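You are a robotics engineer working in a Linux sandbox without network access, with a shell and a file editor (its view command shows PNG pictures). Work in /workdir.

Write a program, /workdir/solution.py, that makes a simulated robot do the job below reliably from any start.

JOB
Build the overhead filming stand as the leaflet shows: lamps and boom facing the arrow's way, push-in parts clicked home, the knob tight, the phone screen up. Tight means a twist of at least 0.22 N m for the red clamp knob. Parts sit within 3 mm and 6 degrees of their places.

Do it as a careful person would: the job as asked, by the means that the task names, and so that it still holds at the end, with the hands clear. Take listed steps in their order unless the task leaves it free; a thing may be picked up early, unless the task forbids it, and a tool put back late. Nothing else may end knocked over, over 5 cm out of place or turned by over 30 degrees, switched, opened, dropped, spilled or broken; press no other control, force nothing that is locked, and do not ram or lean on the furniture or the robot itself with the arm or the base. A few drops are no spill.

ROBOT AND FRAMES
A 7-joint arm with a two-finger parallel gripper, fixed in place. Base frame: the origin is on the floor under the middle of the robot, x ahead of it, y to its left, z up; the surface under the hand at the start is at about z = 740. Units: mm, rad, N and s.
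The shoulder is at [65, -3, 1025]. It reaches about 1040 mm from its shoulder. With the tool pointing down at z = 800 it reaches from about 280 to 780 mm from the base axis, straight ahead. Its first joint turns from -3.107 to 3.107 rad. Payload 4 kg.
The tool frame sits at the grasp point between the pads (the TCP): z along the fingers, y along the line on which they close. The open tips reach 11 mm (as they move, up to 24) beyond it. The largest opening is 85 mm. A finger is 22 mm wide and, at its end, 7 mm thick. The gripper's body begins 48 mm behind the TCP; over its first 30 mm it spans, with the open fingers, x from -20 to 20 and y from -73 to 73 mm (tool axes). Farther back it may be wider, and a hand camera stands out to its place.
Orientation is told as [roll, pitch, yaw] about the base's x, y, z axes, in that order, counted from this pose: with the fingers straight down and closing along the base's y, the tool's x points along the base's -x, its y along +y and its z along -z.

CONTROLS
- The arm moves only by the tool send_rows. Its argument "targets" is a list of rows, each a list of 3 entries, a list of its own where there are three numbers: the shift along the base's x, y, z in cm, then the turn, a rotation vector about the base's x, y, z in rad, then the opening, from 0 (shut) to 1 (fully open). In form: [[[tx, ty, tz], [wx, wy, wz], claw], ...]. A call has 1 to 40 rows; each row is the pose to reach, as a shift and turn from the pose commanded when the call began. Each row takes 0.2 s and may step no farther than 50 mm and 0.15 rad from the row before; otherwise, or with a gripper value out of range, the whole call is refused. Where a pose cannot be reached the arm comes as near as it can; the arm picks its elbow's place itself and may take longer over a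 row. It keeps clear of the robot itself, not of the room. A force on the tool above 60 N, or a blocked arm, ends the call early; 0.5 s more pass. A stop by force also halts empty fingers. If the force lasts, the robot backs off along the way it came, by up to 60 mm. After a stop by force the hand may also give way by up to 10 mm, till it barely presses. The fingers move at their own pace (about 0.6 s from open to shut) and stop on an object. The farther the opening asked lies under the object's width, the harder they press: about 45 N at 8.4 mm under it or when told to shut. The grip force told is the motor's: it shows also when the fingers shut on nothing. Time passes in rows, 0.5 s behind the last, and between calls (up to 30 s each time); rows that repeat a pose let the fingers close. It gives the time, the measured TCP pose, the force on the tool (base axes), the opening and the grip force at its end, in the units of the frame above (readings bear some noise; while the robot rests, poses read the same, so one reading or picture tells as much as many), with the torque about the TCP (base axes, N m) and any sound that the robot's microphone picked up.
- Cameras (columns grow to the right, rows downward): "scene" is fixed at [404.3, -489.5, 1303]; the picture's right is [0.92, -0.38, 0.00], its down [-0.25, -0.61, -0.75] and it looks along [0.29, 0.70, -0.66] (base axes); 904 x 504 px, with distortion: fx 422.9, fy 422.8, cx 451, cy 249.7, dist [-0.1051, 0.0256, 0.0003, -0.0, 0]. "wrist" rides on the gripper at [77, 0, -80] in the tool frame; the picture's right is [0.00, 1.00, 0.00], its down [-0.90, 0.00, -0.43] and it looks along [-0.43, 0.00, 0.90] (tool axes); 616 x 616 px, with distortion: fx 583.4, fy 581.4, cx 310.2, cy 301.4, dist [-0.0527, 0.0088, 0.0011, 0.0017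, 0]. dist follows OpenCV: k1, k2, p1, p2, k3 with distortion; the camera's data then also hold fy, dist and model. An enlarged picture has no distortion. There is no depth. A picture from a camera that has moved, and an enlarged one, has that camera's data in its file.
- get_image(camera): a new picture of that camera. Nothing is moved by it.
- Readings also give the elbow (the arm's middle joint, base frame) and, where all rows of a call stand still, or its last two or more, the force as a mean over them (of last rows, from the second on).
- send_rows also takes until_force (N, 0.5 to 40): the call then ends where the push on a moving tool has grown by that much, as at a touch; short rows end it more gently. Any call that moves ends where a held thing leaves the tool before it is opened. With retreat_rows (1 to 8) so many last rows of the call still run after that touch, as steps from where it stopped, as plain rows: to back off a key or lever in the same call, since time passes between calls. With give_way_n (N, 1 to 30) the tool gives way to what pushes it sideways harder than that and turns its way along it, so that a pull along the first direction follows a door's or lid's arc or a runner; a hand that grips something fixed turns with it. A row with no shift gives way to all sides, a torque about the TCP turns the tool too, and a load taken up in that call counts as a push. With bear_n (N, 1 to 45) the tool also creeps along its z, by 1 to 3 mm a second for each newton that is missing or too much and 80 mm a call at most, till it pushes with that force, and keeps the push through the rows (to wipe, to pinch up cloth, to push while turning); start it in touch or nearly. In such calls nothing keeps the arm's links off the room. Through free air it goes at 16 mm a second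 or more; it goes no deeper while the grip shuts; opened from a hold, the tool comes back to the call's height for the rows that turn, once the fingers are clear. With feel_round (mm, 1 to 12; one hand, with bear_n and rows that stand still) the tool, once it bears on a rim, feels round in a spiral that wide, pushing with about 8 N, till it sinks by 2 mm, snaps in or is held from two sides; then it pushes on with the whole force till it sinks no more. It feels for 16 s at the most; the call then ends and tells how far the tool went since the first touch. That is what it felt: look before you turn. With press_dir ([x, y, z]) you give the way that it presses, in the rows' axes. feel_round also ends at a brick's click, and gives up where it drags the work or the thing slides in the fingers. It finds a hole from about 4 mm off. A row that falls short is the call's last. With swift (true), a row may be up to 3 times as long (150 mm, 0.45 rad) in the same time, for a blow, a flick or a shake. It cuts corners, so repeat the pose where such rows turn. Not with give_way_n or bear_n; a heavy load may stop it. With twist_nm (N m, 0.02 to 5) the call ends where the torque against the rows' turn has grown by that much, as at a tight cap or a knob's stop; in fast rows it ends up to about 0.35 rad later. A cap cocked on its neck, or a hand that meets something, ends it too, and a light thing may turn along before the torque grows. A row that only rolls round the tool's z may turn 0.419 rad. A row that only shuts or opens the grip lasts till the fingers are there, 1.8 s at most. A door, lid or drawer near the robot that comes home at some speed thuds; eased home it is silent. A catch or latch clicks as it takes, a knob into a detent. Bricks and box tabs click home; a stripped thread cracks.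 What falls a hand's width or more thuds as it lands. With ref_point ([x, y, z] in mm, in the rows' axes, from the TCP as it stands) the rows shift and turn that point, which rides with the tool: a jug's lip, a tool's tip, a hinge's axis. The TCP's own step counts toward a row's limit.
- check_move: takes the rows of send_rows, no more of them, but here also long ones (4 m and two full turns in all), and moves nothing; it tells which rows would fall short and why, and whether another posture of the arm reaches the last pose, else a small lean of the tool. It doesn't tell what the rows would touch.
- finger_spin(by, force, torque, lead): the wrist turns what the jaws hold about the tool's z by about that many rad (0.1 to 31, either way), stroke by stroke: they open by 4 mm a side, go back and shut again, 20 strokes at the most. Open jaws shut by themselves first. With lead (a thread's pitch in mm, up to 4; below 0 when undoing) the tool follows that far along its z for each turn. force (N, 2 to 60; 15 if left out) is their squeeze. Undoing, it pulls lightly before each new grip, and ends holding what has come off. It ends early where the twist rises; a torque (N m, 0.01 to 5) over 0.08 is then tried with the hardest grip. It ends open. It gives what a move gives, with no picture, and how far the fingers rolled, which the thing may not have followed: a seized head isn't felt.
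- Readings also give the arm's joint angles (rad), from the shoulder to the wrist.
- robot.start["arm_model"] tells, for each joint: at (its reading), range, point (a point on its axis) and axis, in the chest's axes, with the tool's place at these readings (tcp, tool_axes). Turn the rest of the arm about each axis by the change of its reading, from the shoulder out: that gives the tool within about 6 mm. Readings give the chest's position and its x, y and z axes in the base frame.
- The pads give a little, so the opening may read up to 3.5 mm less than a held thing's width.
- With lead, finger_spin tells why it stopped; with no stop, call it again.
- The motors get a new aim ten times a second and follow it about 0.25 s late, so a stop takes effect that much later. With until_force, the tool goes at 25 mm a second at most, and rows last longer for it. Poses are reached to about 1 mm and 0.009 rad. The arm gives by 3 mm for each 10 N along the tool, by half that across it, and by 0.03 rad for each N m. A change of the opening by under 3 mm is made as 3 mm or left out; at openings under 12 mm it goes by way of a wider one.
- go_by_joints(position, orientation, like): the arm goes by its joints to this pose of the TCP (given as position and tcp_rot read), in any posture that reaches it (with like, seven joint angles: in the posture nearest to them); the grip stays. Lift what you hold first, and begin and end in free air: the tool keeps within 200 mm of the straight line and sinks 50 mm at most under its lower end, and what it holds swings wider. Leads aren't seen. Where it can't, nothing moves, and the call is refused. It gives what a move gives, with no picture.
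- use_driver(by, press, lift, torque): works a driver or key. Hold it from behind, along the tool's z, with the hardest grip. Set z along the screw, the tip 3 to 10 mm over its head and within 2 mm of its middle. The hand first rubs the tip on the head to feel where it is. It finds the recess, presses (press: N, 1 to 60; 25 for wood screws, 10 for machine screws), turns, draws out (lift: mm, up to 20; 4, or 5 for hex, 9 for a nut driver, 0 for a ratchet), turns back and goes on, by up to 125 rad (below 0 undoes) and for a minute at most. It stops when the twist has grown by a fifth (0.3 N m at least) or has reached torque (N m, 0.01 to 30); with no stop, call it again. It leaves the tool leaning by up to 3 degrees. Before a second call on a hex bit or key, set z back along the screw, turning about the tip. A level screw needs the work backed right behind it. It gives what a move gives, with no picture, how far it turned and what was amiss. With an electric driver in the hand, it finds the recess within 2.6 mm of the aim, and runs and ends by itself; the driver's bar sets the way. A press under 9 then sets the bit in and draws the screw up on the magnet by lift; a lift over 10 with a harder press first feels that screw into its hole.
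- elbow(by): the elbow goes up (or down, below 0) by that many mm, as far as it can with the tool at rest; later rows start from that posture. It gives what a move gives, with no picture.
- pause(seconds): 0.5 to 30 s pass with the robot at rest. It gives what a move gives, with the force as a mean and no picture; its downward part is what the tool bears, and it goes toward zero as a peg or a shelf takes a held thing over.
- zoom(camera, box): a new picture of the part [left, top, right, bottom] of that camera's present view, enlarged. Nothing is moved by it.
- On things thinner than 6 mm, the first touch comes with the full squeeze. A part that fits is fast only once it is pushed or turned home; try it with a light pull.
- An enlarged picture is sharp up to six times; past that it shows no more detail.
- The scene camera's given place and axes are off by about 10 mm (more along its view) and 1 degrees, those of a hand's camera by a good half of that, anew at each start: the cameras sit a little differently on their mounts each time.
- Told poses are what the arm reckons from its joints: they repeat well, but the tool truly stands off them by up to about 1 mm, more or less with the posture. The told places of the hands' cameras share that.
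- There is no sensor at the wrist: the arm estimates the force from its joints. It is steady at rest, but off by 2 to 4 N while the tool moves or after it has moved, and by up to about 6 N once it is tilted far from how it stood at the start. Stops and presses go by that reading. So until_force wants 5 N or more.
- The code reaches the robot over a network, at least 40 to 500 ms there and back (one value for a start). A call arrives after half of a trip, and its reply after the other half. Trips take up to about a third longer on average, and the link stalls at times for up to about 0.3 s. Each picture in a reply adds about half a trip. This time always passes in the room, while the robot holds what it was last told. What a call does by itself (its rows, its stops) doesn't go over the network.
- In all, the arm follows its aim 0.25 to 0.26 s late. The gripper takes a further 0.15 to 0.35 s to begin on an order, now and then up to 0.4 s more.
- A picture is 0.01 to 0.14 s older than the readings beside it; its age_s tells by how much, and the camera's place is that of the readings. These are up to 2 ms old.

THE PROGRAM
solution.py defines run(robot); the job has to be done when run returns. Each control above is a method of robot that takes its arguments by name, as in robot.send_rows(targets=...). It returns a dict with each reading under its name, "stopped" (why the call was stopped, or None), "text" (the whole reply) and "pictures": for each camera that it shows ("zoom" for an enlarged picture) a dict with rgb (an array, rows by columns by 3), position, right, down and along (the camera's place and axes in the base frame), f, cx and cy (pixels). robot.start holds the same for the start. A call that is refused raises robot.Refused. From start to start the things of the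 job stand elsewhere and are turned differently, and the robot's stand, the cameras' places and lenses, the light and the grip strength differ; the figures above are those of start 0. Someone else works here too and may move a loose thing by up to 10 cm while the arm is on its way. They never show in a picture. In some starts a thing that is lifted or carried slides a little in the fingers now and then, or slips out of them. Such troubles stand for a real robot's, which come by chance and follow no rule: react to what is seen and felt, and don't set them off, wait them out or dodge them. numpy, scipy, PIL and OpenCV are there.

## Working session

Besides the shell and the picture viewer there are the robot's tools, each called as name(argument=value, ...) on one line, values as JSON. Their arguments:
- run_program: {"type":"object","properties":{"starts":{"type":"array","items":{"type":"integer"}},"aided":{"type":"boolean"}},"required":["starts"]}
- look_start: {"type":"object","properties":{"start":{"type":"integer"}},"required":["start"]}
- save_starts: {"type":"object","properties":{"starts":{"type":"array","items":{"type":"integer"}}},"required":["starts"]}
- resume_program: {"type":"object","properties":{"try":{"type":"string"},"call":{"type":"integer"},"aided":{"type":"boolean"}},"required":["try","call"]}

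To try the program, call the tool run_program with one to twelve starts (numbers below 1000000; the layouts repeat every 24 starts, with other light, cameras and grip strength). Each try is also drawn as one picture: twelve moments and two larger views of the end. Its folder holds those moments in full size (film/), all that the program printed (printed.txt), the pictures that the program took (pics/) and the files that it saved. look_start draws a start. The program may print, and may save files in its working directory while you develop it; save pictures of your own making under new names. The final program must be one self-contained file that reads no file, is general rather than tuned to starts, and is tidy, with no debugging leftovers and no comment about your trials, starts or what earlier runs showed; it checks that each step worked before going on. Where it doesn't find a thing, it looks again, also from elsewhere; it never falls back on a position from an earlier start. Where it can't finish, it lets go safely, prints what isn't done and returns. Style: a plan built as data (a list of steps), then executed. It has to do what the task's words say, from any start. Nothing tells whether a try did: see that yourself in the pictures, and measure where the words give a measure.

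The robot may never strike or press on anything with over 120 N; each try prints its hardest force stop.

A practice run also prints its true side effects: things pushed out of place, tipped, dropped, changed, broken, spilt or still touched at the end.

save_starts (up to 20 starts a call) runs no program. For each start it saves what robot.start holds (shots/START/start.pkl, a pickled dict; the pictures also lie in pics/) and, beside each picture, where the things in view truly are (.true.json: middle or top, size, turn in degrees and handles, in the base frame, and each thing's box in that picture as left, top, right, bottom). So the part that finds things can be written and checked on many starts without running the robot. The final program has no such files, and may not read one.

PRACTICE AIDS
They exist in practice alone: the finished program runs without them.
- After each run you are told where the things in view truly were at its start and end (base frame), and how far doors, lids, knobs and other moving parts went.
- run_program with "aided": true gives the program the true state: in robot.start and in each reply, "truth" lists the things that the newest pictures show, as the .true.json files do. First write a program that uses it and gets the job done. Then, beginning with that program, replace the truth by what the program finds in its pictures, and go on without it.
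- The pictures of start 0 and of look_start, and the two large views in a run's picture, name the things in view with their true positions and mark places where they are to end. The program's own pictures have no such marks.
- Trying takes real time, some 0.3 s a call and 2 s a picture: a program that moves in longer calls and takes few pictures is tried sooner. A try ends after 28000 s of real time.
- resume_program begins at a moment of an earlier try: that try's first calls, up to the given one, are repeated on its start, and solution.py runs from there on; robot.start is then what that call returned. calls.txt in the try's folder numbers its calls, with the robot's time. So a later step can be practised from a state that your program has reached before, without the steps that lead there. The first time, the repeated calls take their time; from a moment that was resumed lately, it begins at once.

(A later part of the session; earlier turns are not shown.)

run_program(starts=[97,98,99,100,101,102,103,104,105,106,107,108])

```text
start 97: the program ran to its end; ended at 909 s after 466 calls; force stops 0; side effects: none; picture: runs/034_start97/film.png
truly, at the start (base frame, mm): steel counterweight middle [555.0, 252.0, 756.0], turned 88.0 degrees; steel counterweight middle [404.0, 157.0, 747.0], turned -172.0 degrees; wooden boom middle [758.0, -62.0, 776.0], turned 96.0 degrees; red phone middle [605.0, -285.0, 762.0], turned -90.0 degrees; small fill lamp middle [769.0, 324.0, 795.0], turned -92.0 degrees; small fill lamp middle [767.0, 244.0, 795.0], turned -170.0 degrees; small microphone middle [754.0, 111.0, 791.0], turned -70.0 degrees; square column middle [655.0, -69.0, 833.0], turned 14.0 degrees; red clamp knob middle [635.0, 245.0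, 756.0], turned -90.0 degrees; yellow phone cradle middle [557.0, -153.0, 761.0], turned -32.0 degrees; blue iron foot middle [625.0, 43.0, 769.0], turned -90.0 degrees; filming stand parts board middle [645.0, 5.0, 756.0], turned -90.0 degrees
truly, at the end (base frame, mm): steel counterweight middle [625.0, 101.0, 929.0], turned 87.0 degrees; steel counterweight middle [625.0, 101.0, 943.0], turned -173.0 degrees; wooden boom middle [625.0, 11.0, 929.0], turned -90.0 degrees; red phone middle [625.0, -69.0, 931.0], turned -90.0 degrees; small fill lamp middle [580.0, -1.0, 808.0], turned -90.0 degrees; small fill lamp middle [670.0, -1.0, 808.0], turned -90.0 degrees; small microphone middle [582.0, 83.0, 804.0], turned -77.0 degrees; square column middle [625.0, 35.0, 845.0], turned 0.0 degrees; red clamp knob middle [625.0, 35.0, 929.0], turned -9.0 degrees; yellow phone cradle middle [625.0, -69.0, 922.0], turned -90.0 degrees; blue iron foot middle [625.0, 43.0, 769.0], turned -90.0 degrees
the stand is built

start 98: the program ran to its end; ended at 1180 s after 562 calls; force stops 0; side effects: none; picture: runs/034_start98/film.png
truly, at the start (base frame, mm): steel counterweight middle [533.0, 151.0, 756.0], turned -136.0 degrees; steel counterweight middle [537.0, -75.0, 756.0], turned 53.0 degrees; wooden boom middle [691.0, -131.0, 776.0], turned -77.0 degrees; red phone middle [555.0, -285.0, 762.0], turned -90.0 degrees; small fill lamp middle [719.0, 373.0, 786.0], turned 158.0 degrees; small fill lamp middle [710.0, 286.0, 795.0], turned 17.0 degrees; small microphone middle [582.0, 229.0, 791.0], turned 141.0 degrees; square column middle [779.0, 55.0, 815.0], turned -125.0 degrees; red clamp knob middle [472.0, 246.0, 756.0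], turned 29.0 degrees; yellow phone cradle middle [511.0, -152.0, 761.0], turned -90.0 degrees; blue iron foot middle [575.0, 43.0, 769.0], turned -90.0 degrees; filming stand parts board middle [595.0, 5.0, 756.0], turned -90.0 degrees
truly, at the end (base frame, mm): steel counterweight middle [576.0, 101.0, 929.0], turned -142.0 degrees; steel counterweight middle [576.0, 101.0, 943.0], turned 55.0 degrees; wooden boom middle [575.0, 12.0, 929.0], turned -90.0 degrees; red phone middle [574.0, -68.0, 931.0], turned -91.0 degrees; small fill lamp middle [620.0, 0.0, 808.0], turned -90.0 degrees; small fill lamp middle [530.0, 0.0, 808.0], turned -90.0 degrees; small microphone middle [533.0, 84.0, 804.0], turned 145.0 degrees; square column middle [576.0, 36.0, 845.0], turned 180.0 degrees; red clamp knob middle [576.0, 36.0, 929.0], turned 112.0 degrees; yellow phone cradle middle [575.0, -68.0, 922.0], turned -91.0 degrees; blue iron foot middle [575.0, 44.0, 769.0], turned -90.0 degrees
trouble: the fingers closed to 0.0 mm on the weight
trouble: the weight slipped
trouble: the weight slipped
the stand is built

start 99: the program ran to its end; ended at 934 s after 487 calls; force stops 0; side effects: none; picture: runs/034_start99/film.png
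truly, at the start (base frame, mm): steel counterweight middle [587.0, -70.0, 756.0], turned -48.0 degrees; steel counterweight middle [509.0, 138.0, 754.0], turned 95.0 degrees; wooden boom middle [740.0, -204.0, 776.0], turned -90.0 degrees; red phone middle [605.0, -285.0, 762.0], turned -90.0 degrees; small fill lamp middle [711.0, 262.0, 795.0], turned -148.0 degrees; small fill lamp middle [759.0, 369.0, 786.0], turned 162.0 degrees; small microphone middle [680.0, 193.0, 791.0], turned -159.0 degrees; square column middle [740.0, 89.0, 833.0], turned 69.0 degrees; red clamp knob middle [379.0, 142.0, 747.0], turned -77.0 degrees; yellow phone cradle middle [605.0, -180.0, 762.0], turned -90.0 degrees; blue iron foot middle [625.0, 43.0, 769.0], turned -90.0 degrees; filming stand parts board middle [645.0, 5.0, 756.0], turned -90.0 degrees
truly, at the end (base frame, mm): steel counterweight middle [626.0, 101.0, 929.0], turned -24.0 degrees; steel counterweight middle [625.0, 101.0, 943.0], turned 98.0 degrees; wooden boom middle [625.0, 12.0, 929.0], turned -91.0 degrees; red phone middle [624.0, -68.0, 931.0], turned -91.0 degrees; small fill lamp middle [670.0, 0.0, 808.0], turned -89.0 degrees; small fill lamp middle [580.0, 0.0, 808.0], turned -90.0 degrees; small microphone middle [582.0, 84.0, 804.0], turned -158.0 degrees; square column middle [625.0, 35.0, 845.0], turned 90.0 degrees; red clamp knob middle [625.0, 35.0, 929.0], turned -12.0 degrees; yellow phone cradle middle [624.0, -68.0, 922.0], turned -91.0 degrees; blue iron foot middle [625.0, 44.0, 769.0], turned -90.0 degrees
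the stand is built

start 100: the program ran to its end; ended at 926 s after 451 calls; force stops 0; side effects: none; picture: runs/034_start100/film.png
truly, at the start (base frame, mm): steel counterweight middle [552.0, 116.0, 756.0], turned -58.0 degrees; steel counterweight middle [474.0, 98.0, 756.0], turned 21.0 degrees; wooden boom middle [637.0, -145.0, 776.0], turned -169.0 degrees; red phone middle [555.0, -335.0, 762.0], turned -90.0 degrees; small fill lamp middle [701.0, 201.0, 795.0], turned 30.0 degrees; small fill lamp middle [732.0, 283.0, 786.0], turned 154.0 degrees; small microphone middle [701.0, -71.0, 791.0], turned 42.0 degrees; square column middle [701.0, 25.0, 833.0], turned -122.0 degrees; red clamp knob middle [472.0, 187.0, 756.0], turned -116.0 degrees; yellow phone cradle middle [442.0, -169.0, 752.0], turned 17.0 degrees; blue iron foot middle [575.0, -7.0, 769.0], turned -90.0 degrees; filming stand parts board middle [595.0, -45.0, 756.0], turned -90.0 degrees
truly, at the end (base frame, mm): steel counterweight middle [576.0, 51.0, 943.0], turned -45.0 degrees; steel counterweight middle [575.0, 51.0, 929.0], turned 25.0 degrees; wooden boom middle [575.0, -38.0, 929.0], turned -90.0 degrees; red phone middle [574.0, -118.0, 931.0], turned -90.0 degrees; small fill lamp middle [531.0, -50.0, 808.0], turned -90.0 degrees; small fill lamp middle [621.0, -50.0, 808.0], turned -90.0 degrees; small microphone middle [533.0, 34.0, 804.0], turned 40.0 degrees; square column middle [576.0, -15.0, 845.0], turned -90.0 degrees; red clamp knob middle [576.0, -15.0, 929.0], turned -35.0 degrees; yellow phone cradle middle [575.0, -118.0, 922.0], turned 90.0 degrees; blue iron foot middle [576.0, -6.0, 769.0], turned -90.0 degrees
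the stand is built

start 101: the program ran to its end; ended at 852 s after 425 calls; force stops 0; side effects: none; picture: runs/034_start101/film.png
truly, at the start (base frame, mm): steel counterweight middle [535.0, 186.0, 756.0], turned 33.0 degrees; steel counterweight middle [387.0, 208.0, 747.0], turned 87.0 degrees; wooden boom middle [749.0, -9.0, 776.0], turned -78.0 degrees; red phone middle [605.0, -285.0, 762.0], turned -90.0 degrees; small fill lamp middle [687.0, 242.0, 795.0], turned -55.0 degrees; small fill lamp middle [781.0, 272.0, 786.0], turned 91.0 degrees; small microphone middle [759.0, -149.0, 791.0], turned 171.0 degrees; square column middle [661.0, -58.0, 833.0], turned -84.0 degrees; red clamp knob middle [400.0, 128.0, 747.0], turned 157.0 degrees; yellow phone cradle middle [584.0, -151.0, 761.0], turned -169.0 degrees; blue iron foot middle [625.0, 43.0, 769.0], turned -90.0 degrees; filming stand parts board middle [645.0, 5.0, 756.0], turned -90.0 degrees
truly, at the end (base frame, mm): steel counterweight middle [625.0, 100.0, 929.0], turned 35.0 degrees; steel counterweight middle [625.0, 100.0, 943.0], turned 78.0 degrees; wooden boom middle [625.0, 11.0, 929.0], turned -90.0 degrees; red phone middle [624.0, -69.0, 931.0], turned -91.0 degrees; small fill lamp middle [670.0, -1.0, 808.0], turned -90.0 degrees; small fill lamp middle [580.0, -1.0, 808.0], turned -90.0 degrees; small microphone middle [582.0, 83.0, 804.0], turned -179.0 degrees; square column middle [625.0, 35.0, 845.0], turned -90.0 degrees; red clamp knob middle [625.0, 35.0, 929.0], turned -126.0 degrees; yellow phone cradle middle [624.0, -69.0, 922.0], turned -90.0 degrees; blue iron foot middle [625.0, 43.0, 769.0], turned -90.0 degrees
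the stand is built

start 102: the program ran to its end; ended at 1112 s after 562 calls; force stops 0; side effects: none; picture: runs/034_start102/film.png
truly, at the start (base frame, mm): steel counterweight middle [224.0, -407.0, 753.0], turned -38.0 degrees; steel counterweight middle [323.0, -453.0, 756.0], turned 157.0 degrees; wooden boom middle [31.0, -646.0, 776.0], turned -178.0 degrees; red phone middle [-235.0, -505.0, 762.0], turned -180.0 degrees; small fill lamp middle [413.0, -639.0, 786.0], turned 0.0 degrees; small fill lamp middle [357.0, -653.0, 795.0], turned -97.0 degrees; small microphone middle [263.0, -668.0, 791.0], turned -39.0 degrees; square column middle [196.0, -547.0, 833.0], turned -12.0 degrees; red clamp knob middle [304.0, -546.0, 756.0], turned 35.0 degrees; yellow phone cradle middle [-117.0, -409.0, 760.0], turned 35.0 degrees; blue iron foot middle [93.0, -525.0, 769.0], turned -180.0 degrees; filming stand parts board middle [55.0, -545.0, 756.0], turned -180.0 degrees
truly, at the end (base frame, mm): steel counterweight middle [151.0, -527.0, 943.0], turned -30.0 degrees; steel counterweight middle [151.0, -527.0, 929.0], turned 146.0 degrees; wooden boom middle [61.0, -526.0, 929.0], turned 179.0 degrees; red phone middle [-18.0, -525.0, 931.0], turned 179.0 degrees; small fill lamp middle [49.0, -480.0, 808.0], turned 180.0 degrees; small fill lamp middle [49.0, -570.0, 808.0], turned -180.0 degrees; small microphone middle [133.0, -483.0, 804.0], turned -61.0 degrees; square column middle [85.0, -526.0, 845.0], turned 0.0 degrees; red clamp knob middle [85.0, -526.0, 929.0], turned 108.0 degrees; yellow phone cradle middle [-19.0, -525.0, 922.0], turned 0.0 degrees; blue iron foot middle [93.0, -526.0, 769.0], turned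 180.0 degrees
trouble: the weight slipped
trouble: the weight slipped
trouble: the weight slipped
the stand is built

start 103: the program ran to its end; ended at 1184 s after 537 calls; force stops 0; side effects: none; picture: runs/034_start103/film.png
truly, at the start (base frame, mm): steel counterweight middle [518.0, 270.0, 756.0], turned 102.0 degrees; steel counterweight middle [445.0, 151.0, 747.0], turned 24.0 degrees; wooden boom middle [690.0, -204.0, 776.0], turned -90.0 degrees; red phone middle [555.0, -285.0, 762.0], turned -90.0 degrees; small fill lamp middle [670.0, 344.0, 795.0], turned -11.0 degrees; small fill lamp middle [719.0, 295.0, 795.0], turned 169.0 degrees; small microphone middle [706.0, 54.0, 791.0], turned -65.0 degrees; square column middle [629.0, 174.0, 833.0], turned -10.0 degrees; red clamp knob middle [395.0, 266.0, 747.0], turned 80.0 degrees; yellow phone cradle middle [447.0, -156.0, 752.0], turned 48.0 degrees
truly, at the end (base frame, mm): steel counterweight middle [576.0, 101.0, 943.0], turned 111.0 degrees; steel counterweight middle [576.0, 101.0, 929.0], turned 25.0 degrees; wooden boom middle [575.0, 11.0, 929.0], turned -90.0 degrees; red phone middle [575.0, -69.0, 931.0], turned -91.0 degrees; small fill lamp middle [621.0, -1.0, 808.0], turned -90.0 degrees; small fill lamp middle [531.0, -1.0, 808.0], turned -90.0 degrees; small microphone middle [533.0, 83.0, 804.0], turned -64.0 degrees; square column middle [576.0, 35.0, 845.0], turned 0.0 degrees; red clamp knob middle [576.0, 35.0, 929.0], turned 170.0 degrees; yellow phone cradle middle [575.0, -69.0, 922.0], turned 89.0 degrees; blue iron foot middle [576.0, 43.0, 769.0], turned -90.0 degrees
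trouble: the weight slipped
trouble: the cradle slipped
the stand is built

start 104: the program ran to its end; ended at 936 s after 437 calls; force stops 0; side effects: none; picture: runs/034_start104/film.png
truly, at the start (base frame, mm): steel counterweight middle [520.0, 58.0, 756.0], turned -76.0 degrees; steel counterweight middle [514.0, 173.0, 756.0], turned 23.0 degrees; wooden boom middle [690.0, -304.0, 776.0], turned -90.0 degrees; red phone middle [555.0, -385.0, 762.0], turned -90.0 degrees; small fill lamp middle [696.0, 267.0, 786.0], turned 160.0 degrees; small fill lamp middle [715.0, 172.0, 795.0], turned -38.0 degrees; small microphone middle [722.0, 48.0, 791.0], turned 5.0 degrees; square column middle [691.0, 114.0, 833.0], turned 12.0 degrees; red clamp knob middle [599.0, 175.0, 756.0], turned 93.0 degrees; yellow phone cradle middle [448.0, -215.0, 752.0], turned 36.0 degrees; blue iron foot middle [575.0, -57.0, 769.0], turned -90.0 degrees; filming stand parts board middle [595.0, -95.0, 756.0], turned -90.0 degrees; filming stand leaflet middle [866.0, -109.0, 873.0], turned -92.0 degrees
truly, at the end (base frame, mm): steel counterweight middle [576.0, 1.0, 943.0], turned -99.0 degrees; steel counterweight middle [576.0, 1.0, 929.0], turned 31.0 degrees; wooden boom middle [576.0, -89.0, 929.0], turned -90.0 degrees; red phone middle [576.0, -169.0, 931.0], turned -90.0 degrees; small fill lamp middle [621.0, -101.0, 808.0], turned -90.0 degrees; small fill lamp middle [531.0, -101.0, 808.0], turned -90.0 degrees; small microphone middle [533.0, -17.0, 804.0], turned 3.0 degrees; square column middle [576.0, -65.0, 845.0], turned 0.0 degrees; red clamp knob middle [576.0, -65.0, 929.0], turned 174.0 degrees; yellow phone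 cradle middle [575.0, -169.0, 922.0], turned 90.0 degrees; blue iron foot middle [576.0, -57.0, 769.0], turned -90.0 degrees
the stand is built

start 105: the program ran to its end; ended at 1050 s after 476 calls; force stops 0; side effects: none; picture: runs/034_start105/film.png
truly, at the start (base frame, mm): steel counterweight middle [517.0, 260.0, 756.0], turned 130.0 degrees; steel counterweight middle [431.0, 209.0, 747.0], turned -14.0 degrees; wooden boom middle [690.0, -204.0, 776.0], turned -90.0 degrees; red phone middle [555.0, -285.0, 762.0], turned -90.0 degrees; small fill lamp middle [610.0, 297.0, 759.0], turned 149.0 degrees; small fill lamp middle [597.0, 544.0, 750.0], turned 106.0 degrees; small microphone middle [721.0, 189.0, 791.0], turned 99.0 degrees; square column middle [691.0, 29.0, 833.0], turned 66.0 degrees; red clamp knob middle [458.0, 128.0, 754.0], turned 73.0 degrees; yellow phone cradle middle [446.0, -167.0, 752.0], turned 25.0 degrees; filming stand parts board middle [595.0, 5.0, 756.0], turned -90.0 degrees; blue iron foot middle [575.0, 43.0, 769.0], turned -90.0 degrees; filming stand leaflet middle [879.0, -41.0, 873.0], turned -89.0 degrees
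truly, at the end (base frame, mm): steel counterweight middle [576.0, 101.0, 929.0], turned 121.0 degrees; steel counterweight middle [576.0, 101.0, 943.0], turned -32.0 degrees; wooden boom middle [575.0, 12.0, 929.0], turned -90.0 degrees; red phone middle [575.0, -68.0, 931.0], turned -90.0 degrees; small fill lamp middle [531.0, 0.0, 808.0], turned -90.0 degrees; small fill lamp middle [621.0, -1.0, 808.0], turned -90.0 degrees; small microphone middle [533.0, 84.0, 804.0], turned 84.0 degrees; square column middle [576.0, 35.0, 845.0], turned 90.0 degrees; red clamp knob middle [576.0, 35.0, 929.0], turned 144.0 degrees; yellow phone cradle middle [575.0, -68.0, 922.0], turned 90.0 degrees; blue iron foot middle [576.0, 43.0, 769.0], turned -90.0 degrees
the stand is built

start 106: the program ran to its end; ended at 1141 s after 555 calls; force stops 0; side effects: none; picture: runs/034_start106/film.png
truly, at the start (base frame, mm): steel counterweight middle [447.0, 107.0, 751.0], turned 87.0 degrees; steel counterweight middle [398.0, 208.0, 747.0], turned -123.0 degrees; wooden boom middle [696.0, -142.0, 776.0], turned 97.0 degrees; red phone middle [555.0, -385.0, 762.0], turned -90.0 degrees; small fill lamp middle [684.0, 164.0, 795.0], turned -93.0 degrees; small fill lamp middle [738.0, 185.0, 786.0], turned 145.0 degrees; small microphone middle [696.0, 45.0, 791.0], turned 96.0 degrees; square column middle [712.0, 104.0, 833.0], turned 85.0 degrees; red clamp knob middle [600.0, 164.0, 756.0], turned -37.0 degrees; yellow phone cradle middle [541.0, -232.0, 761.0], turned 45.0 degrees; blue iron foot middle [575.0, -57.0, 769.0], turned -90.0 degrees; filming stand parts board middle [595.0, -95.0, 756.0], turned -90.0 degrees
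truly, at the end (base frame, mm): steel counterweight middle [576.0, 1.0, 943.0], turned 99.0 degrees; steel counterweight middle [576.0, 1.0, 929.0], turned -126.0 degrees; wooden boom middle [576.0, -88.0, 929.0], turned -90.0 degrees; red phone middle [575.0, -168.0, 931.0], turned -91.0 degrees; small fill lamp middle [621.0, -101.0, 808.0], turned -90.0 degrees; small fill lamp middle [531.0, -100.0, 808.0], turned -91.0 degrees; small microphone middle [533.0, -16.0, 804.0], turned 83.0 degrees; square column middle [576.0, -65.0, 845.0], turned -90.0 degrees; red clamp knob middle [576.0, -65.0, 929.0], turned 54.0 degrees; yellow phone cradle middle [575.0, -168.0, 922.0], turned 90.0 degrees; blue iron foot middle [576.0, -56.0, 769.0], turned -90.0 degrees
the stand is built

start 107: the program ran to its end; ended at 980 s after 511 calls; force stops 0; side effects: none; picture: runs/034_start107/film.png
truly, at the start (base frame, mm): steel counterweight middle [471.0, 178.0, 756.0], turned -107.0 degrees; steel counterweight middle [543.0, 240.0, 756.0], turned -162.0 degrees; wooden boom middle [708.0, -206.0, 776.0], turned -84.0 degrees; red phone middle [555.0, -285.0, 762.0], turned -90.0 degrees; small fill lamp middle [618.0, 243.0, 795.0], turned 122.0 degrees; small fill lamp middle [678.0, 363.0, 786.0], turned -73.0 degrees; small microphone middle [664.0, -53.0, 791.0], turned -76.0 degrees; square column middle [600.0, -59.0, 833.0], turned 111.0 degrees; red clamp knob middle [345.0, 180.0, 747.0], turned -108.0 degrees; yellow phone cradle middle [492.0, -174.0, 761.0], turned 110.0 degrees; blue iron foot middle [575.0, 43.0, 769.0], turned -90.0 degrees; filming stand parts board middle [595.0, 5.0, 756.0], turned -90.0 degrees
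truly, at the end (base frame, mm): steel counterweight middle [575.0, 102.0, 943.0], turned -99.0 degrees; steel counterweight middle [576.0, 102.0, 929.0], turned -163.0 degrees; wooden boom middle [575.0, 12.0, 929.0], turned -90.0 degrees; red phone middle [574.0, -68.0, 931.0], turned -91.0 degrees; small fill lamp middle [621.0, -1.0, 808.0], turned -90.0 degrees; small fill lamp middle [531.0, 0.0, 808.0], turned -90.0 degrees; small microphone middle [533.0, 84.0, 804.0], turned -70.0 degrees; square column middle [576.0, 35.0, 845.0], turned 90.0 degrees; red clamp knob middle [576.0, 35.0, 929.0], turned -36.0 degrees; yellow phone cradle middle [575.0, -68.0, 922.0], turned 89.0 degrees; blue iron foot middle [576.0, 43.0, 769.0], turned -90.0 degrees
trouble: the weight slipped
trouble: the phone slipped
the stand is built

start 108: the program ran to its end; ended at 1429 s after 600 calls; force stops 0; side effects: none; picture: runs/034_start108/film.png
truly, at the start (base frame, mm): steel counterweight middle [353.0, 209.0, 747.0], turned 29.0 degrees; steel counterweight middle [521.0, 184.0, 756.0], turned -69.0 degrees; wooden boom middle [690.0, -204.0, 776.0], turned -90.0 degrees; red phone middle [555.0, -285.0, 762.0], turned -90.0 degrees; small fill lamp middle [652.0, 267.0, 795.0], turned 153.0 degrees; small fill lamp middle [919.0, 217.0, 750.0], turned -17.0 degrees; small microphone middle [697.0, 91.0, 759.0], turned -104.0 degrees; square column middle [583.0, 140.0, 833.0], turned 174.0 degrees; red clamp knob middle [585.0, 245.0, 756.0], turned -90.0 degrees; yellow phone cradle middle [517.0, -131.0, 761.0], turned -40.0 degrees; blue iron foot middle [575.0, 43.0, 769.0], turned -90.0 degrees; filming stand parts board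 middle [595.0, 5.0, 756.0], turned -90.0 degrees
truly, at the end (base frame, mm): steel counterweight middle [576.0, 101.0, 943.0], turned 18.0 degrees; steel counterweight middle [576.0, 100.0, 929.0], turned -78.0 degrees; wooden boom middle [575.0, 11.0, 929.0], turned -90.0 degrees; red phone middle [574.0, -69.0, 931.0], turned -91.0 degrees; small fill lamp middle [620.0, -1.0, 808.0], turned -90.0 degrees; small fill lamp middle [530.0, -1.0, 808.0], turned -90.0 degrees; small microphone middle [533.0, 83.0, 804.0], turned 93.0 degrees; square column middle [576.0, 35.0, 845.0], turned 180.0 degrees; red clamp knob middle [576.0, 35.0, 929.0], turned -7.0 degrees; yellow phone cradle middle [575.0, -69.0, 922.0], turned 90.0 degrees; blue iron foot middle [576.0, 43.0, 769.0], turned -90.0 degrees
trouble: the boom slipped
trouble: the fingers closed to 0.0 mm on the weight
the stand is built
```

```bash
cd /workdir; ls; ls runs | tail -20; for d in runs/034_start*; do echo "== $d"; grep "  stroke" $d/notes.txt | tail -1; cat $d/printed.txt | tail -8; done
```

```text
dev
old
pics
runs
shots
solution.py
src
start0
033_start89
033_start90
033_start91
033_start92
033_start93
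033_start94
033_start95
033_start96
034_start100
034_start101
034_start102
034_start103
034_start104
034_start105
034_start106
034_start107
034_start108
034_start97
034_start98
034_start99
== runs/034_start100
  stroke 0.42 0 [0.47 0.24 1.05] [2.0, 0.9, -0.4] 52.9
the stand is built
== runs/034_start101
  stroke 0.44 0 [-0.75 -0.18 -0.2 ] [0.5, 0.4, 0.2] 52.9
the stand is built
== runs/034_start102
  stroke 0.65 0 [0.09 0.08 1.61] [0.1, 0.4, 1.0] 52.8
trouble: the weight slipped
trouble: the weight slipped
trouble: the weight slipped
the stand is built
== runs/034_start103
  stroke 0.55 0 [0.17 1.71 1.02] [2.3, 1.2, -1.0] 52.8
trouble: the weight slipped
trouble: the cradle slipped
the stand is built
== runs/034_start104
  stroke 0.47 0 [0.07 0.64 0.83] [0.8, -0.7, 0.9] 52.9
the stand is built
== runs/034_start105
  stroke 0.43 0 [0.78 0.14 0.21] [1.4, -1.2, -0.1] 52.8
the stand is built
== runs/034_start106
  stroke 0.43 0 [-1.34  0.07 -0.51] [0.0, 1.3, -0.4] 52.8
the stand is built
== runs/034_start107
  stroke 0.5 0 [ 0.52 -1.56  0.26] [-1.3, -0.1, -0.8] 52.7
trouble: the weight slipped
trouble: the phone slipped
the stand is built
== runs/034_start108
  stroke 0.45 0 [-0.39 -0.42 -0.08] [0.2, 1.9, 0.0] 52.8
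trouble: the boom slipped
trouble: the fingers closed to 0.0 mm on the weight
the stand is built
== runs/034_start97
  stroke 0.55 0 [-0.48  0.15  0.79] [-0.5, -0.2, -0.9] 52.9
the stand is built
== runs/034_start98
  stroke 0.55 0 [-0.56 -0.29  0.77] [-1.9, 2.4, 0.5] 52.8
trouble: the fingers closed to 0.0 mm on the weight
trouble: the weight slipped
trouble: the weight slipped
the stand is built
== runs/034_start99
  stroke 0.68 0 [ 1.35 -0.45  0.6 ] [-1.4, -1.4, 0.5] 52.7
the stand is built
```

```bash
cd /workdir; wc -l src/*; cat src/j_job.py
```

```text
    94 src/a_head.py
   157 src/b_solids.py
   151 src/c_models.py
   225 src/d_view.py
    44 src/e_search.py
   110 src/e_search2.py
   200 src/f_arm.py
   201 src/g_bench.py
   379 src/h_plan.py
   127 src/i_scout.py
   455 src/j_job.py
  2143 total
# ---------------------------------------------------------------- the job

@dataclass(frozen=True)
class Step:
    """Puts a part at a seat in the frame of an earlier step's part.

    The part goes depth mm in. The hand leaves it short mm above the seat, and finish names what takes it home.
    """
    name: str
    kind: str
    host: str
    seat: tuple
    depth: float
    finish: str = None
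    short: float = 0.0


PLAN = [
    Step("microphone", "microphone", "foot", (-40, -43, 13), 12, "press"),
    Step("left lamp", "lamp", "foot", (44, 45, 13), 12, "press"),
    Step("right lamp", "lamp", "foot", (44, -45, 13), 12, "press"),
    Step("column", "column", "foot", (8, 0, 12), 28, "press"),
    Step("boom", "boom", "column", (0, 0, 141), 26),
    Step("knob", "knob", "column", (0, 0, 161), 6.5, "screw", 5.5),
    Step("lower weight", "weight", "boom", (PIN, 0, 20), 34),
    Step("upper weight", "weight", "boom", (PIN, 0, 34), 20),
    Step("cradle", "cradle", "boom", (SLOT, 0, 8), 12, "press", 4.5),
    Step("phone", "phone", "cradle", (0, 0, 17), 6.5),
]
ATTEMPTS = 5
AWKWARD = 1.3
TOPS = {"microphone": 84, "lamp": 92, "column": 167.5, "knob": 14, "cradle": 17}
PUSHES = (13, 17, 21, 25, 29, 33, 38)
THREAD_LEAD = 1.25 / (2 * PI)
SNUG, TIGHT = 0.15, 0.32
STRONG_DOUBT = 1.3
PRELOAD = 4.5


def alike(kind, seat):
    """The poses that are as right for a part as its seat."""
    return [seat @ spin(angle) for angle in round_about(FOLDS[kind] or 12)]


def misfit(kind, seat, T):
    """How far a part's pose is off its seat: sideways and upwards in mm, and in rad."""
    D = inverse(seat) @ T
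    yaw = wrap(FOLDS[kind] * heading(D[:3, 0])) / max(FOLDS[kind], 1)
    return length(D[:2, 3]), D[2, 3], float(np.hypot(yaw, length(swing(UP, D[:3, 2]))))


class Builder:
    """Carries out steps. stand holds the parts that are at their seats, by their steps' names."""

    def __init__(self, scout):
        self.scout, self.arm, self.bench, self.planner = scout, scout.arm, scout.bench, scout.planner
        self.stand = {"foot": self.bench.foot}
        self.checked, self.parked = {}, set()
        self.grasp = None

    def seat(self, step):
        return self.stand[step.host].pose @ pose(step.seat)

    def perches(self, step):
        """Places round a seat and above it where a part that slips on its way in may come to rest."""
        return [apply(self.seat(step), (x, y, z)) for x, y in rect(TILE, TILE) for z in np.arange(0, step.depth + 8, 6)]

    # ------------------------------------------------------------ taking and leaving

    def close_on(self, part, grasp):
        """Looks once more from close by, then closes the fingers on a part."""
        arm, self.grasp = self.arm, grasp
        arm.opening = grasp.opening
        self.planner.go(backed(part.pose @ grasp.grip, BACK_OFF))
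        view = arm.look()
        T, worth = self.bench.refit(part, part.pose, [view], FINE[:-1], (np.eye(3), (1, 1, 0.5, 0.01, 0.01, 0.03)))
        note("before grasp", part, T, worth, [view])
        if worth < 0.8 * LEAST_MERIT:
            raise Trouble(f"the {part.kind} is not where it was")
        part.pose = T
        if arm.line(part.pose @ grasp.grip, until_force=10):
            raise Trouble("the hand met something")
        arm.open_to(0)
        if not grasp.hold.width - 4 < arm.gap < max(grasp.widest, grasp.hold.width) + 2.5 + 15 * grasp.skew:
            raise Trouble(f"the fingers closed to {arm.gap} mm on the {part.kind}")
        arm.load, arm.width, arm.grip = part, grasp.hold.width, grasp.held

    def take(self, part, grasp):
        self.close_on(part, grasp)
        self.arm.line(shifted(self.arm.aim, LIFT * UP))

    def measure(self, host=None, doubt=1.07):
        """Fits the held part and its host in one picture; tells if that worked.

        The part is taken to have slid in the fingers, or to have swung in them, only if that fits
        the picture better; for a swing, by the factor doubt.
        """
        arm, bench, part = self.arm, self.bench, self.arm.load
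        view = arm.look(apply(arm.aim @ inverse(arm.grip), part.shape.corners), 22)
        tool = view.hand[0][1]

        def best(guesses, reaches, slide, swing):
            slack = tool[:3, :3], (slide, 0.7, slide, 0.01, swing, 0.015)
            return max((bench.refit(part, guess, [view], reaches, slack) for guess in guesses), key=second)

        part.pose = tool @ inverse(arm.grip)
        T, worth = best([part.pose], FINE, 1, 0.015)
        slid = best([shifted(T, by * unit(tool[:3, 2] - UP)) for by in range(-4, 21, 4)], (4, 3, *FINE), 4, 0.015)
        T, worth = slid if slid[1] > 1.07 * worth else (T, worth)
        swung = best([turned(T, by * tool[:3, 1], tool[:3, 3]) for by in (0, 0.12, -0.12, 0.3, -0.3)], (4, 3, *FINE), 3, 0.15)
        end_hidden = part.kind in TALL and part.shape.hides(apply(inverse(T), view.pose[:3, 3]), 8.2 * np.c_[disc(2, 8), np.ones(8)]).all()
        T, worth = swung if swung[1] > (STRONG_DOUBT if end_hidden else doubt) * worth else (T, worth)
        note("in hand", part, T, worth, [view])
        if worth < 0.7 * LEAST_MERIT:
            return False
        part.pose, arm.grip = T, inverse(T) @ tool
        if host:
            T, worth = bench.refit(host, host.pose, [view], FINE, (np.eye(3), (1, 1, 0.3, 0.001, 0.001, 0.004)))
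            note("host", host, T, worth, [view])
            share, seen = agreement(host.shape, T, [view], bench.things(host))
            host.pose = T if share > 0.55 and seen > 45 else host.pose
        return True

    def let_go(self, wider=14.0):
        arm = self.arm
        arm.load.pose, arm.load = arm.tool @ inverse(arm.grip), None
        arm.open_to(arm.gap + wider)
        arm.line(backed(arm.aim, BACK_OFF))

    def set_down(self, seat):
        """Puts the held part down on the table. The cradle's wide ends need the fingers well out of their way."""
        arm = self.arm
        self.planner.go(shifted(seat @ arm.grip, HOVER * UP))
        if not self.grasp.skew:
            self.measure()
        if not arm.line(shifted(seat @ arm.grip, 6 * UP), until_force=7):
            arm.line(shifted(seat @ arm.grip, -4 * UP), step=3, until_force=6)
        self.let_go(OPEN if arm.load.kind == "cradle" else 14)

    def park(self, part, most=np.inf):
        """Moves a part to an open spot, if that costs less than most."""
        grasp = self.planner.parking(part, most)
        note("park", part.kind, grasp)
        if grasp:
            self.take(part, grasp)
            self.set_down(grasp.seat)
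            self.parked.add(part)
        return grasp

    def drag(self, part):
        """Draws a part into the open with a finger tip; tells whether there was a way to try that."""
        arm, found = self.arm, self.planner.dragging(part)
        note("drag", part.kind, found)
        if found:
            touch, way = found
            arm.opening = OPEN
            self.planner.go(shifted(touch, 15 * UP))
            arm.line(shifted(touch, -6 * UP), step=3, until_force=6)
            arm.bear(8, 30, slide=way)
            arm.line(shifted(arm.aim, 25 * UP))
            part.pose = shifted(part.pose, way)
        return bool(found)

    # ------------------------------------------------------------ looking ahead

    def later_cost(self, part, steps):
        """What taking a part will cost once the steps before its own have made the stand bigger."""
        future = copy.copy(self.bench)
        last = max(k for k, step in enumerate(steps) if step.kind == part.kind)
        gone = {step.kind for step in steps[:last]} - {part.kind}
        future.parts = [other for other in self.bench.parts if other.fitted or other.kind not in gone]
        poses = {name: other.pose for name, other in self.stand.items()}
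        for step in steps[:last]:
            poses[step.name] = poses[step.host] @ pose(step.seat)
            future.parts.append(Part(step.kind, poses[step.name], True))
        step = steps[last]
        seats = alike(part.kind, poses[step.host] @ pose(step.seat))
        grasp = Planner(self.arm, future).grasp(part, seats, step.depth, step.short, 3 * AWKWARD)
        return grasp.cost if grasp else np.inf

    def clear_ahead(self, steps):
        """Parks the parts that the growing stand would keep the hand from."""
        later = {step.kind for step in steps} - {*TALL, steps[0].kind}
        for part in self.bench.loose():
            if part.kind not in later or part.pose is None or length(self.checked.get(part, np.inf) - part.middle) < 6:
                continue
            cost = self.later_cost(part, steps)
            note("ahead", part.kind, cost)
            if cost <= AWKWARD:
                self.checked[part] = part.middle
            elif cost == np.inf or self.planner.parking(part, min(cost - 0.5, 2 * AWKWARD)):
                if any(part.pose is not None and self.scout.locate(part) for _ in range(3)):
                    cost = self.later_cost(part, steps)
                    if cost > AWKWARD:
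                        self.park(part, min(cost - 0.5, 2 * AWKWARD))

    # ------------------------------------------------------------ putting a part in

    def choose(self, step):
        """A part for the step and a grasp that takes it to its seat, after parking it if need be."""
        for _ in range(6):
            if not self.bench.loose(step.kind):
                self.scout.seek(None, self.perches(step))
            if not self.bench.loose(step.kind):
                raise Trouble(f"no {step.kind} was found")
            if not all(part.pose is not None and self.scout.locate(part) for part in self.bench.loose(step.kind)):
                continue
            choices = [(part, self.planner.grasp(part, alike(step.kind, self.seat(step)), step.depth, step.short))
                       for part in self.bench.loose(step.kind)]
            part, grasp = min(choices, key=lambda choice: choice[1].cost if choice[1] else np.inf)
            note("grasp", grasp)
            if not grasp:
                if not any(self.park(part, 3 * AWKWARD) or self.drag(part) or self.park(part) for part, _ in choices):
                    break
            elif grasp.cost < 2 * AWKWARD or part in self.parked or not self.park(part, grasp.cost - AWKWARD):
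                turn = inverse(self.seat(step)) @ grasp.seat
                part.pose, grasp.grip, grasp.held = part.pose @ inverse(turn), turn @ grasp.grip, turn @ grasp.held
                return part, grasp
        raise Trouble(f"no way to take the {step.kind}")

    def insert(self, step):
        """Lines the held part up over its seat and slides it in.

        If it stays on the rim the hand feels for the hole, unless it holds the part so far out that this would tip it.
        """
        arm, part, host = self.arm, self.arm.load, self.stand[step.host]

        def above(height):
            return shifted(self.seat(step) @ arm.grip, height * UP)

        def height():
            return arm.tool[2, 3] - above(0)[2, 3]

        pressed = step.finish == "press"
        rim = step.short + (max(3, (step.depth - step.short) / 2) if pressed else 3)
        over = above(step.depth + HOVER)
        self.planner.go(over if step.host == "foot" else over @ pose((0, 35, 0)))
        for spiral in (4, 5, 7):
            if not self.measure(host):
                raise Trouble(f"the {step.kind} is not seen in the hand")
            arm.line(above(step.depth + HOVER))
            arm.line(above(step.depth + 4), until_force=7)
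            self.measure(host, STRONG_DOUBT)
            arm.line(above(step.depth + 2), until_force=7)
            arm.line(above(step.short - 2), step=5, until_force=7)
            note("lowered", height())
            if height() > rim and length(self.grasp.hold.centre[:2]) < 20:
                arm.bear(12, 5, feel_round=spiral)
                arm.line(arm.tool)
                note("felt", height())
            self.measure(host, STRONG_DOUBT)
            aside, up, turn = misfit(step.kind, self.seat(step), part.pose)
            note("misfit", aside, up, turn)
            if -6 < up < rim + 0.5 and aside < 2 + 6 * pressed and turn < 0.1 + 0.1 * pressed:
                return
            arm.line(shifted(arm.aim, (step.depth - height() + HOVER) * UP))
        raise Trouble(f"the {step.kind} did not go in")

    def push(self, part, way=-UP):
        """Pushes on a part's top with the shut finger tips, harder and harder until something clicks."""
        arm, snaps = self.arm, self.arm.snaps
        touch = self.planner.touch(apply(part.pose, (0, 0, TOPS[part.kind])))
        way = unit(way - SPLAY * unit(touch[:3, 3] * [1, 1, 0]))
        arm.open_to(0)
        self.planner.go(shifted(touch, 25 * UP))
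        arm.look()
        arm.line(shifted(touch, 5 * UP), until_force=7)
        arm.line(shifted(touch, -7 * UP), step=4, until_force=7)
        for force in PUSHES:
            if arm.snaps == snaps:
                arm.bear(force, 12, way)
                note("pressed", force, arm.tool[2, 3] - touch[2, 3], arm.snaps, arm.pops)
        arm.line(shifted(arm.aim, (touch[2, 3] + 40 - arm.aim[2, 3]) * UP))
        arm.open_to(OPEN)

    def clicked(self):
        """Whether all the push-in parts of the stand are home."""
        return self.arm.snaps - self.arm.pops >= sum(step.finish == "press" for step in PLAN if step.name in self.stand)

    def secure(self):
        """Pushes the column home again if work on the boom has levered it out."""
        if not self.clicked() and "column" in self.stand:
            self.push(self.stand.get("knob", self.stand["column"]))
        return self.clicked()

    def press(self, step, part):
        """Clicks a part home. On the boom the push slants towards the column, to spare that some of the leverage."""
        if not self.clicked():
            self.push(part, -UP - 0.2 * (step.host == "boom") * self.seat(step)[:3, 0])
        if not self.secure():
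            self.stand.pop(step.name).fitted = False
            raise Trouble(f"the {part.kind} did not click")

    def roll(self, angle, axis, sink=0.0, stride=0.09, **options):
        """Turns the tool about an upright axis while it sinks."""
        start, count = self.arm.aim, int(abs(angle) / stride) + 1
        return self.arm.send([shifted(turned(start, angle * u * UP, axis), -sink * u * UP)
                              for u in np.arange(1, count + 1) / count], **options)

    def stroke(self, axis, level, home, at_ease):
        """Turns the gripped knob on till it is tight or the wrist's turn is used up; gives the tool's new level.

        The hand leans on the knob, or the twist would work the column out of its socket. As a stop by torque
        takes that push away, the last turns go in short steps, with the twist read after each.
        """
        arm, twists, stopped = self.arm, [0, 0], True
        while arm.reading["joint angles"][6] > -2.2 and min(twists[-2:]) < TIGHT + 0.04 and len(twists) < 40:
            if stopped:
                arm.line(shifted(arm.aim, (level - PRELOAD - arm.aim[2, 3]) * UP))
            free = min(PI, arm.reading["joint angles"][6] + 2.3, (level - home - 1) / THREAD_LEAD)
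            if max(twists[-2:]) > SNUG:
                stopped = self.roll(-0.04, axis, stride=0.015)
            else:
                sink = np.clip(level - home, 0, THREAD_LEAD * max(free, 0.2))
                stopped = self.roll(-max(free, 0.2), axis, sink, **({"twist_nm": 0.45} if free > 0.2 else {}))
                level -= sink
            twists.append(arm.twist - at_ease)
        note("twists", np.round(twists[2:], 2), arm.reading["wrist_force"][2])
        return level

    def screw(self, step, part):
        """Turns the knob down stroke by stroke.

        The torque reading wanders while the arm moves, but its fall as the fingers open is the true twist.
        """
        arm, seat = self.arm, self.seat(step)
        if not arm.load:
            grasp = self.planner.grasp(part, [part.pose], 0)
            if not grasp:
                raise Trouble("no way to take the knob")
            self.close_on(part, grasp)
        arm.load, axis, level, at_ease = None, seat[:3, 3], arm.tool[2, 3], [arm.twist]
        for _ in range(20):
            level = self.stroke(axis, level, (seat @ arm.grip)[2, 3], np.median(at_ease))
            if abs(arm.gap - arm.width) > 4:
                break
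            held = arm.twist
            arm.open_to(arm.width + 12)
            at_ease.append(arm.twist)
            note("stroke", held - arm.twist, arm.pops, arm.tool[:3, 3] - (seat @ arm.grip)[:3, 3], arm.reading["wrist_force"], arm.gap)
            if held - arm.twist > TIGHT:
                arm.line(backed(arm.aim, BACK_OFF))
                return
            arm.line(shifted(arm.aim, np.r_[axis[:2], level] - arm.aim[:3, 3]))
            self.roll(np.round((1.5 - arm.reading["joint angles"][6]) / (PI / 6)) * PI / 6, axis, stride=0.3)
            arm.open_to(0)
        raise Trouble("the knob did not get tight")

    # ------------------------------------------------------------ a whole step

    def confirm(self, step, part, slack=0.0):
        """Looks whether a part sits at its seat. If it does not, it counts as loose again."""
        seat = self.seat(step)
        if not FOLDS[step.kind] and part.pose is not None:
            seat = seat @ spin(heading((inverse(seat) @ part.pose)[:3, 0]))
        part.pose = T = self.scout.inspect(part, seat)
        if T is not None:
            aside, up, turn = misfit(step.kind, self.seat(step), T)
            note("result", aside, up, turn)
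        guided = step.kind != "phone"
        part.fitted = T is not None and aside < 2.5 + guided and abs(up) < 2.5 + slack + (step.finish == "press") and turn < 0.09
        if part.fitted:
            part.pose = T if slack or step.kind in ("boom", "cradle") else halfway(T, seat)
            self.stand[step.name] = part
        else:
            self.stand.pop(step.name, None)
        return part.fitted

    def perform(self, steps):
        step = steps[0]
        if step.name not in self.stand:
            self.clear_ahead(steps)
            part, grasp = self.choose(step)
            self.take(part, grasp)
            self.insert(step)
            self.stand[step.name], part.fitted = part, True
            if step.finish != "screw":
                self.let_go()
        part = self.stand[step.name]
        if step.finish:
            getattr(self, step.finish)(step, part)
        if not self.secure():
            raise Trouble("the column is not home")
        if not self.confirm(step, part):
            raise Trouble(f"the {step.name} is not in its place")

    def recover(self, step):
        """Frees the hand after a trouble, and looks what has become of the part."""
        arm, place = self.arm, self.arm.tool[:3, 3]
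        part = arm.load or self.stand.get(step.name)
        arm.width = 0
        arm.send([arm.aim] * 4)
        if arm.load and not part.fitted and arm.gap > 4:
            arm.width = arm.gap
            arm.line(shifted(arm.aim, (step.depth + LIFT) * UP), until_force=15)
            self.grasp.held = arm.grip
            seat = self.planner.placing(part, self.grasp, self.planner.rests(part, self.grasp, self.planner.open_spots(part)), 0, 0)[1]
            if seat is None:
                raise Trouble(f"no place to put the {part.kind} down")
            return self.set_down(seat)
        arm.load = None
        if arm.opening < arm.gap + 5:
            arm.open_to(arm.gap + 14)
        arm.line(backed(arm.aim, BACK_OFF), until_force=15)
        arm.open_to(OPEN)
        if part and not part.fitted:
            part.pose = None
        part = part or next((lost for lost in self.bench.missing() if lost.kind == step.kind), None)
        if part and part.kind == step.kind:
            self.confirm(step, part, step.short + 2)
        if self.bench.missing():
            self.scout.seek(place, self.perches(step))

    def attempt(self, action, *arguments):
        try:
            action(*arguments)
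            return True
        except (Trouble, ValueError, cv2.error, self.arm.robot.Refused) as trouble:
            print(f"trouble: {trouble}")
            note("why", "" if isinstance(trouble, Trouble) else _tb.format_exc())
            return False

    def build(self, steps):
        """Works through the steps; gives those that are not done."""
        for k, step in enumerate(steps):
            note("STEP", PLAN.index(step))
            for _ in range(ATTEMPTS):
                if self.attempt(self.perform, steps[k:]):
                    break
                if not any(self.attempt(self.recover, step) for _ in range(3)):
                    return steps[k:]
            else:
                return steps[k:]
        return []

    def withdraw(self):
        """Sets down what the hand may still hold, right where it is, and takes the hand away."""
        arm = self.arm
        if arm.load:
            arm.width = 0
            arm.line(shifted(arm.aim, -300 * UP), until_force=7)
            self.let_go()
        arm.open_to(OPEN)
        self.planner.go(self.planner.vantage(apply(self.bench.foot.pose, (0, 0, 100)), 450, -0.3, 0.5))


def run(robot):
    left = PLAN
    try:
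        builder = Builder(Scout(Arm(robot)))
        left = builder.build(PLAN)
        builder.withdraw()
    except (Trouble, robot.Refused) as trouble:
        print(f"trouble: {trouble}")
    print("not done: " + ", ".join(step.name for step in left) if left else "the stand is built")
```

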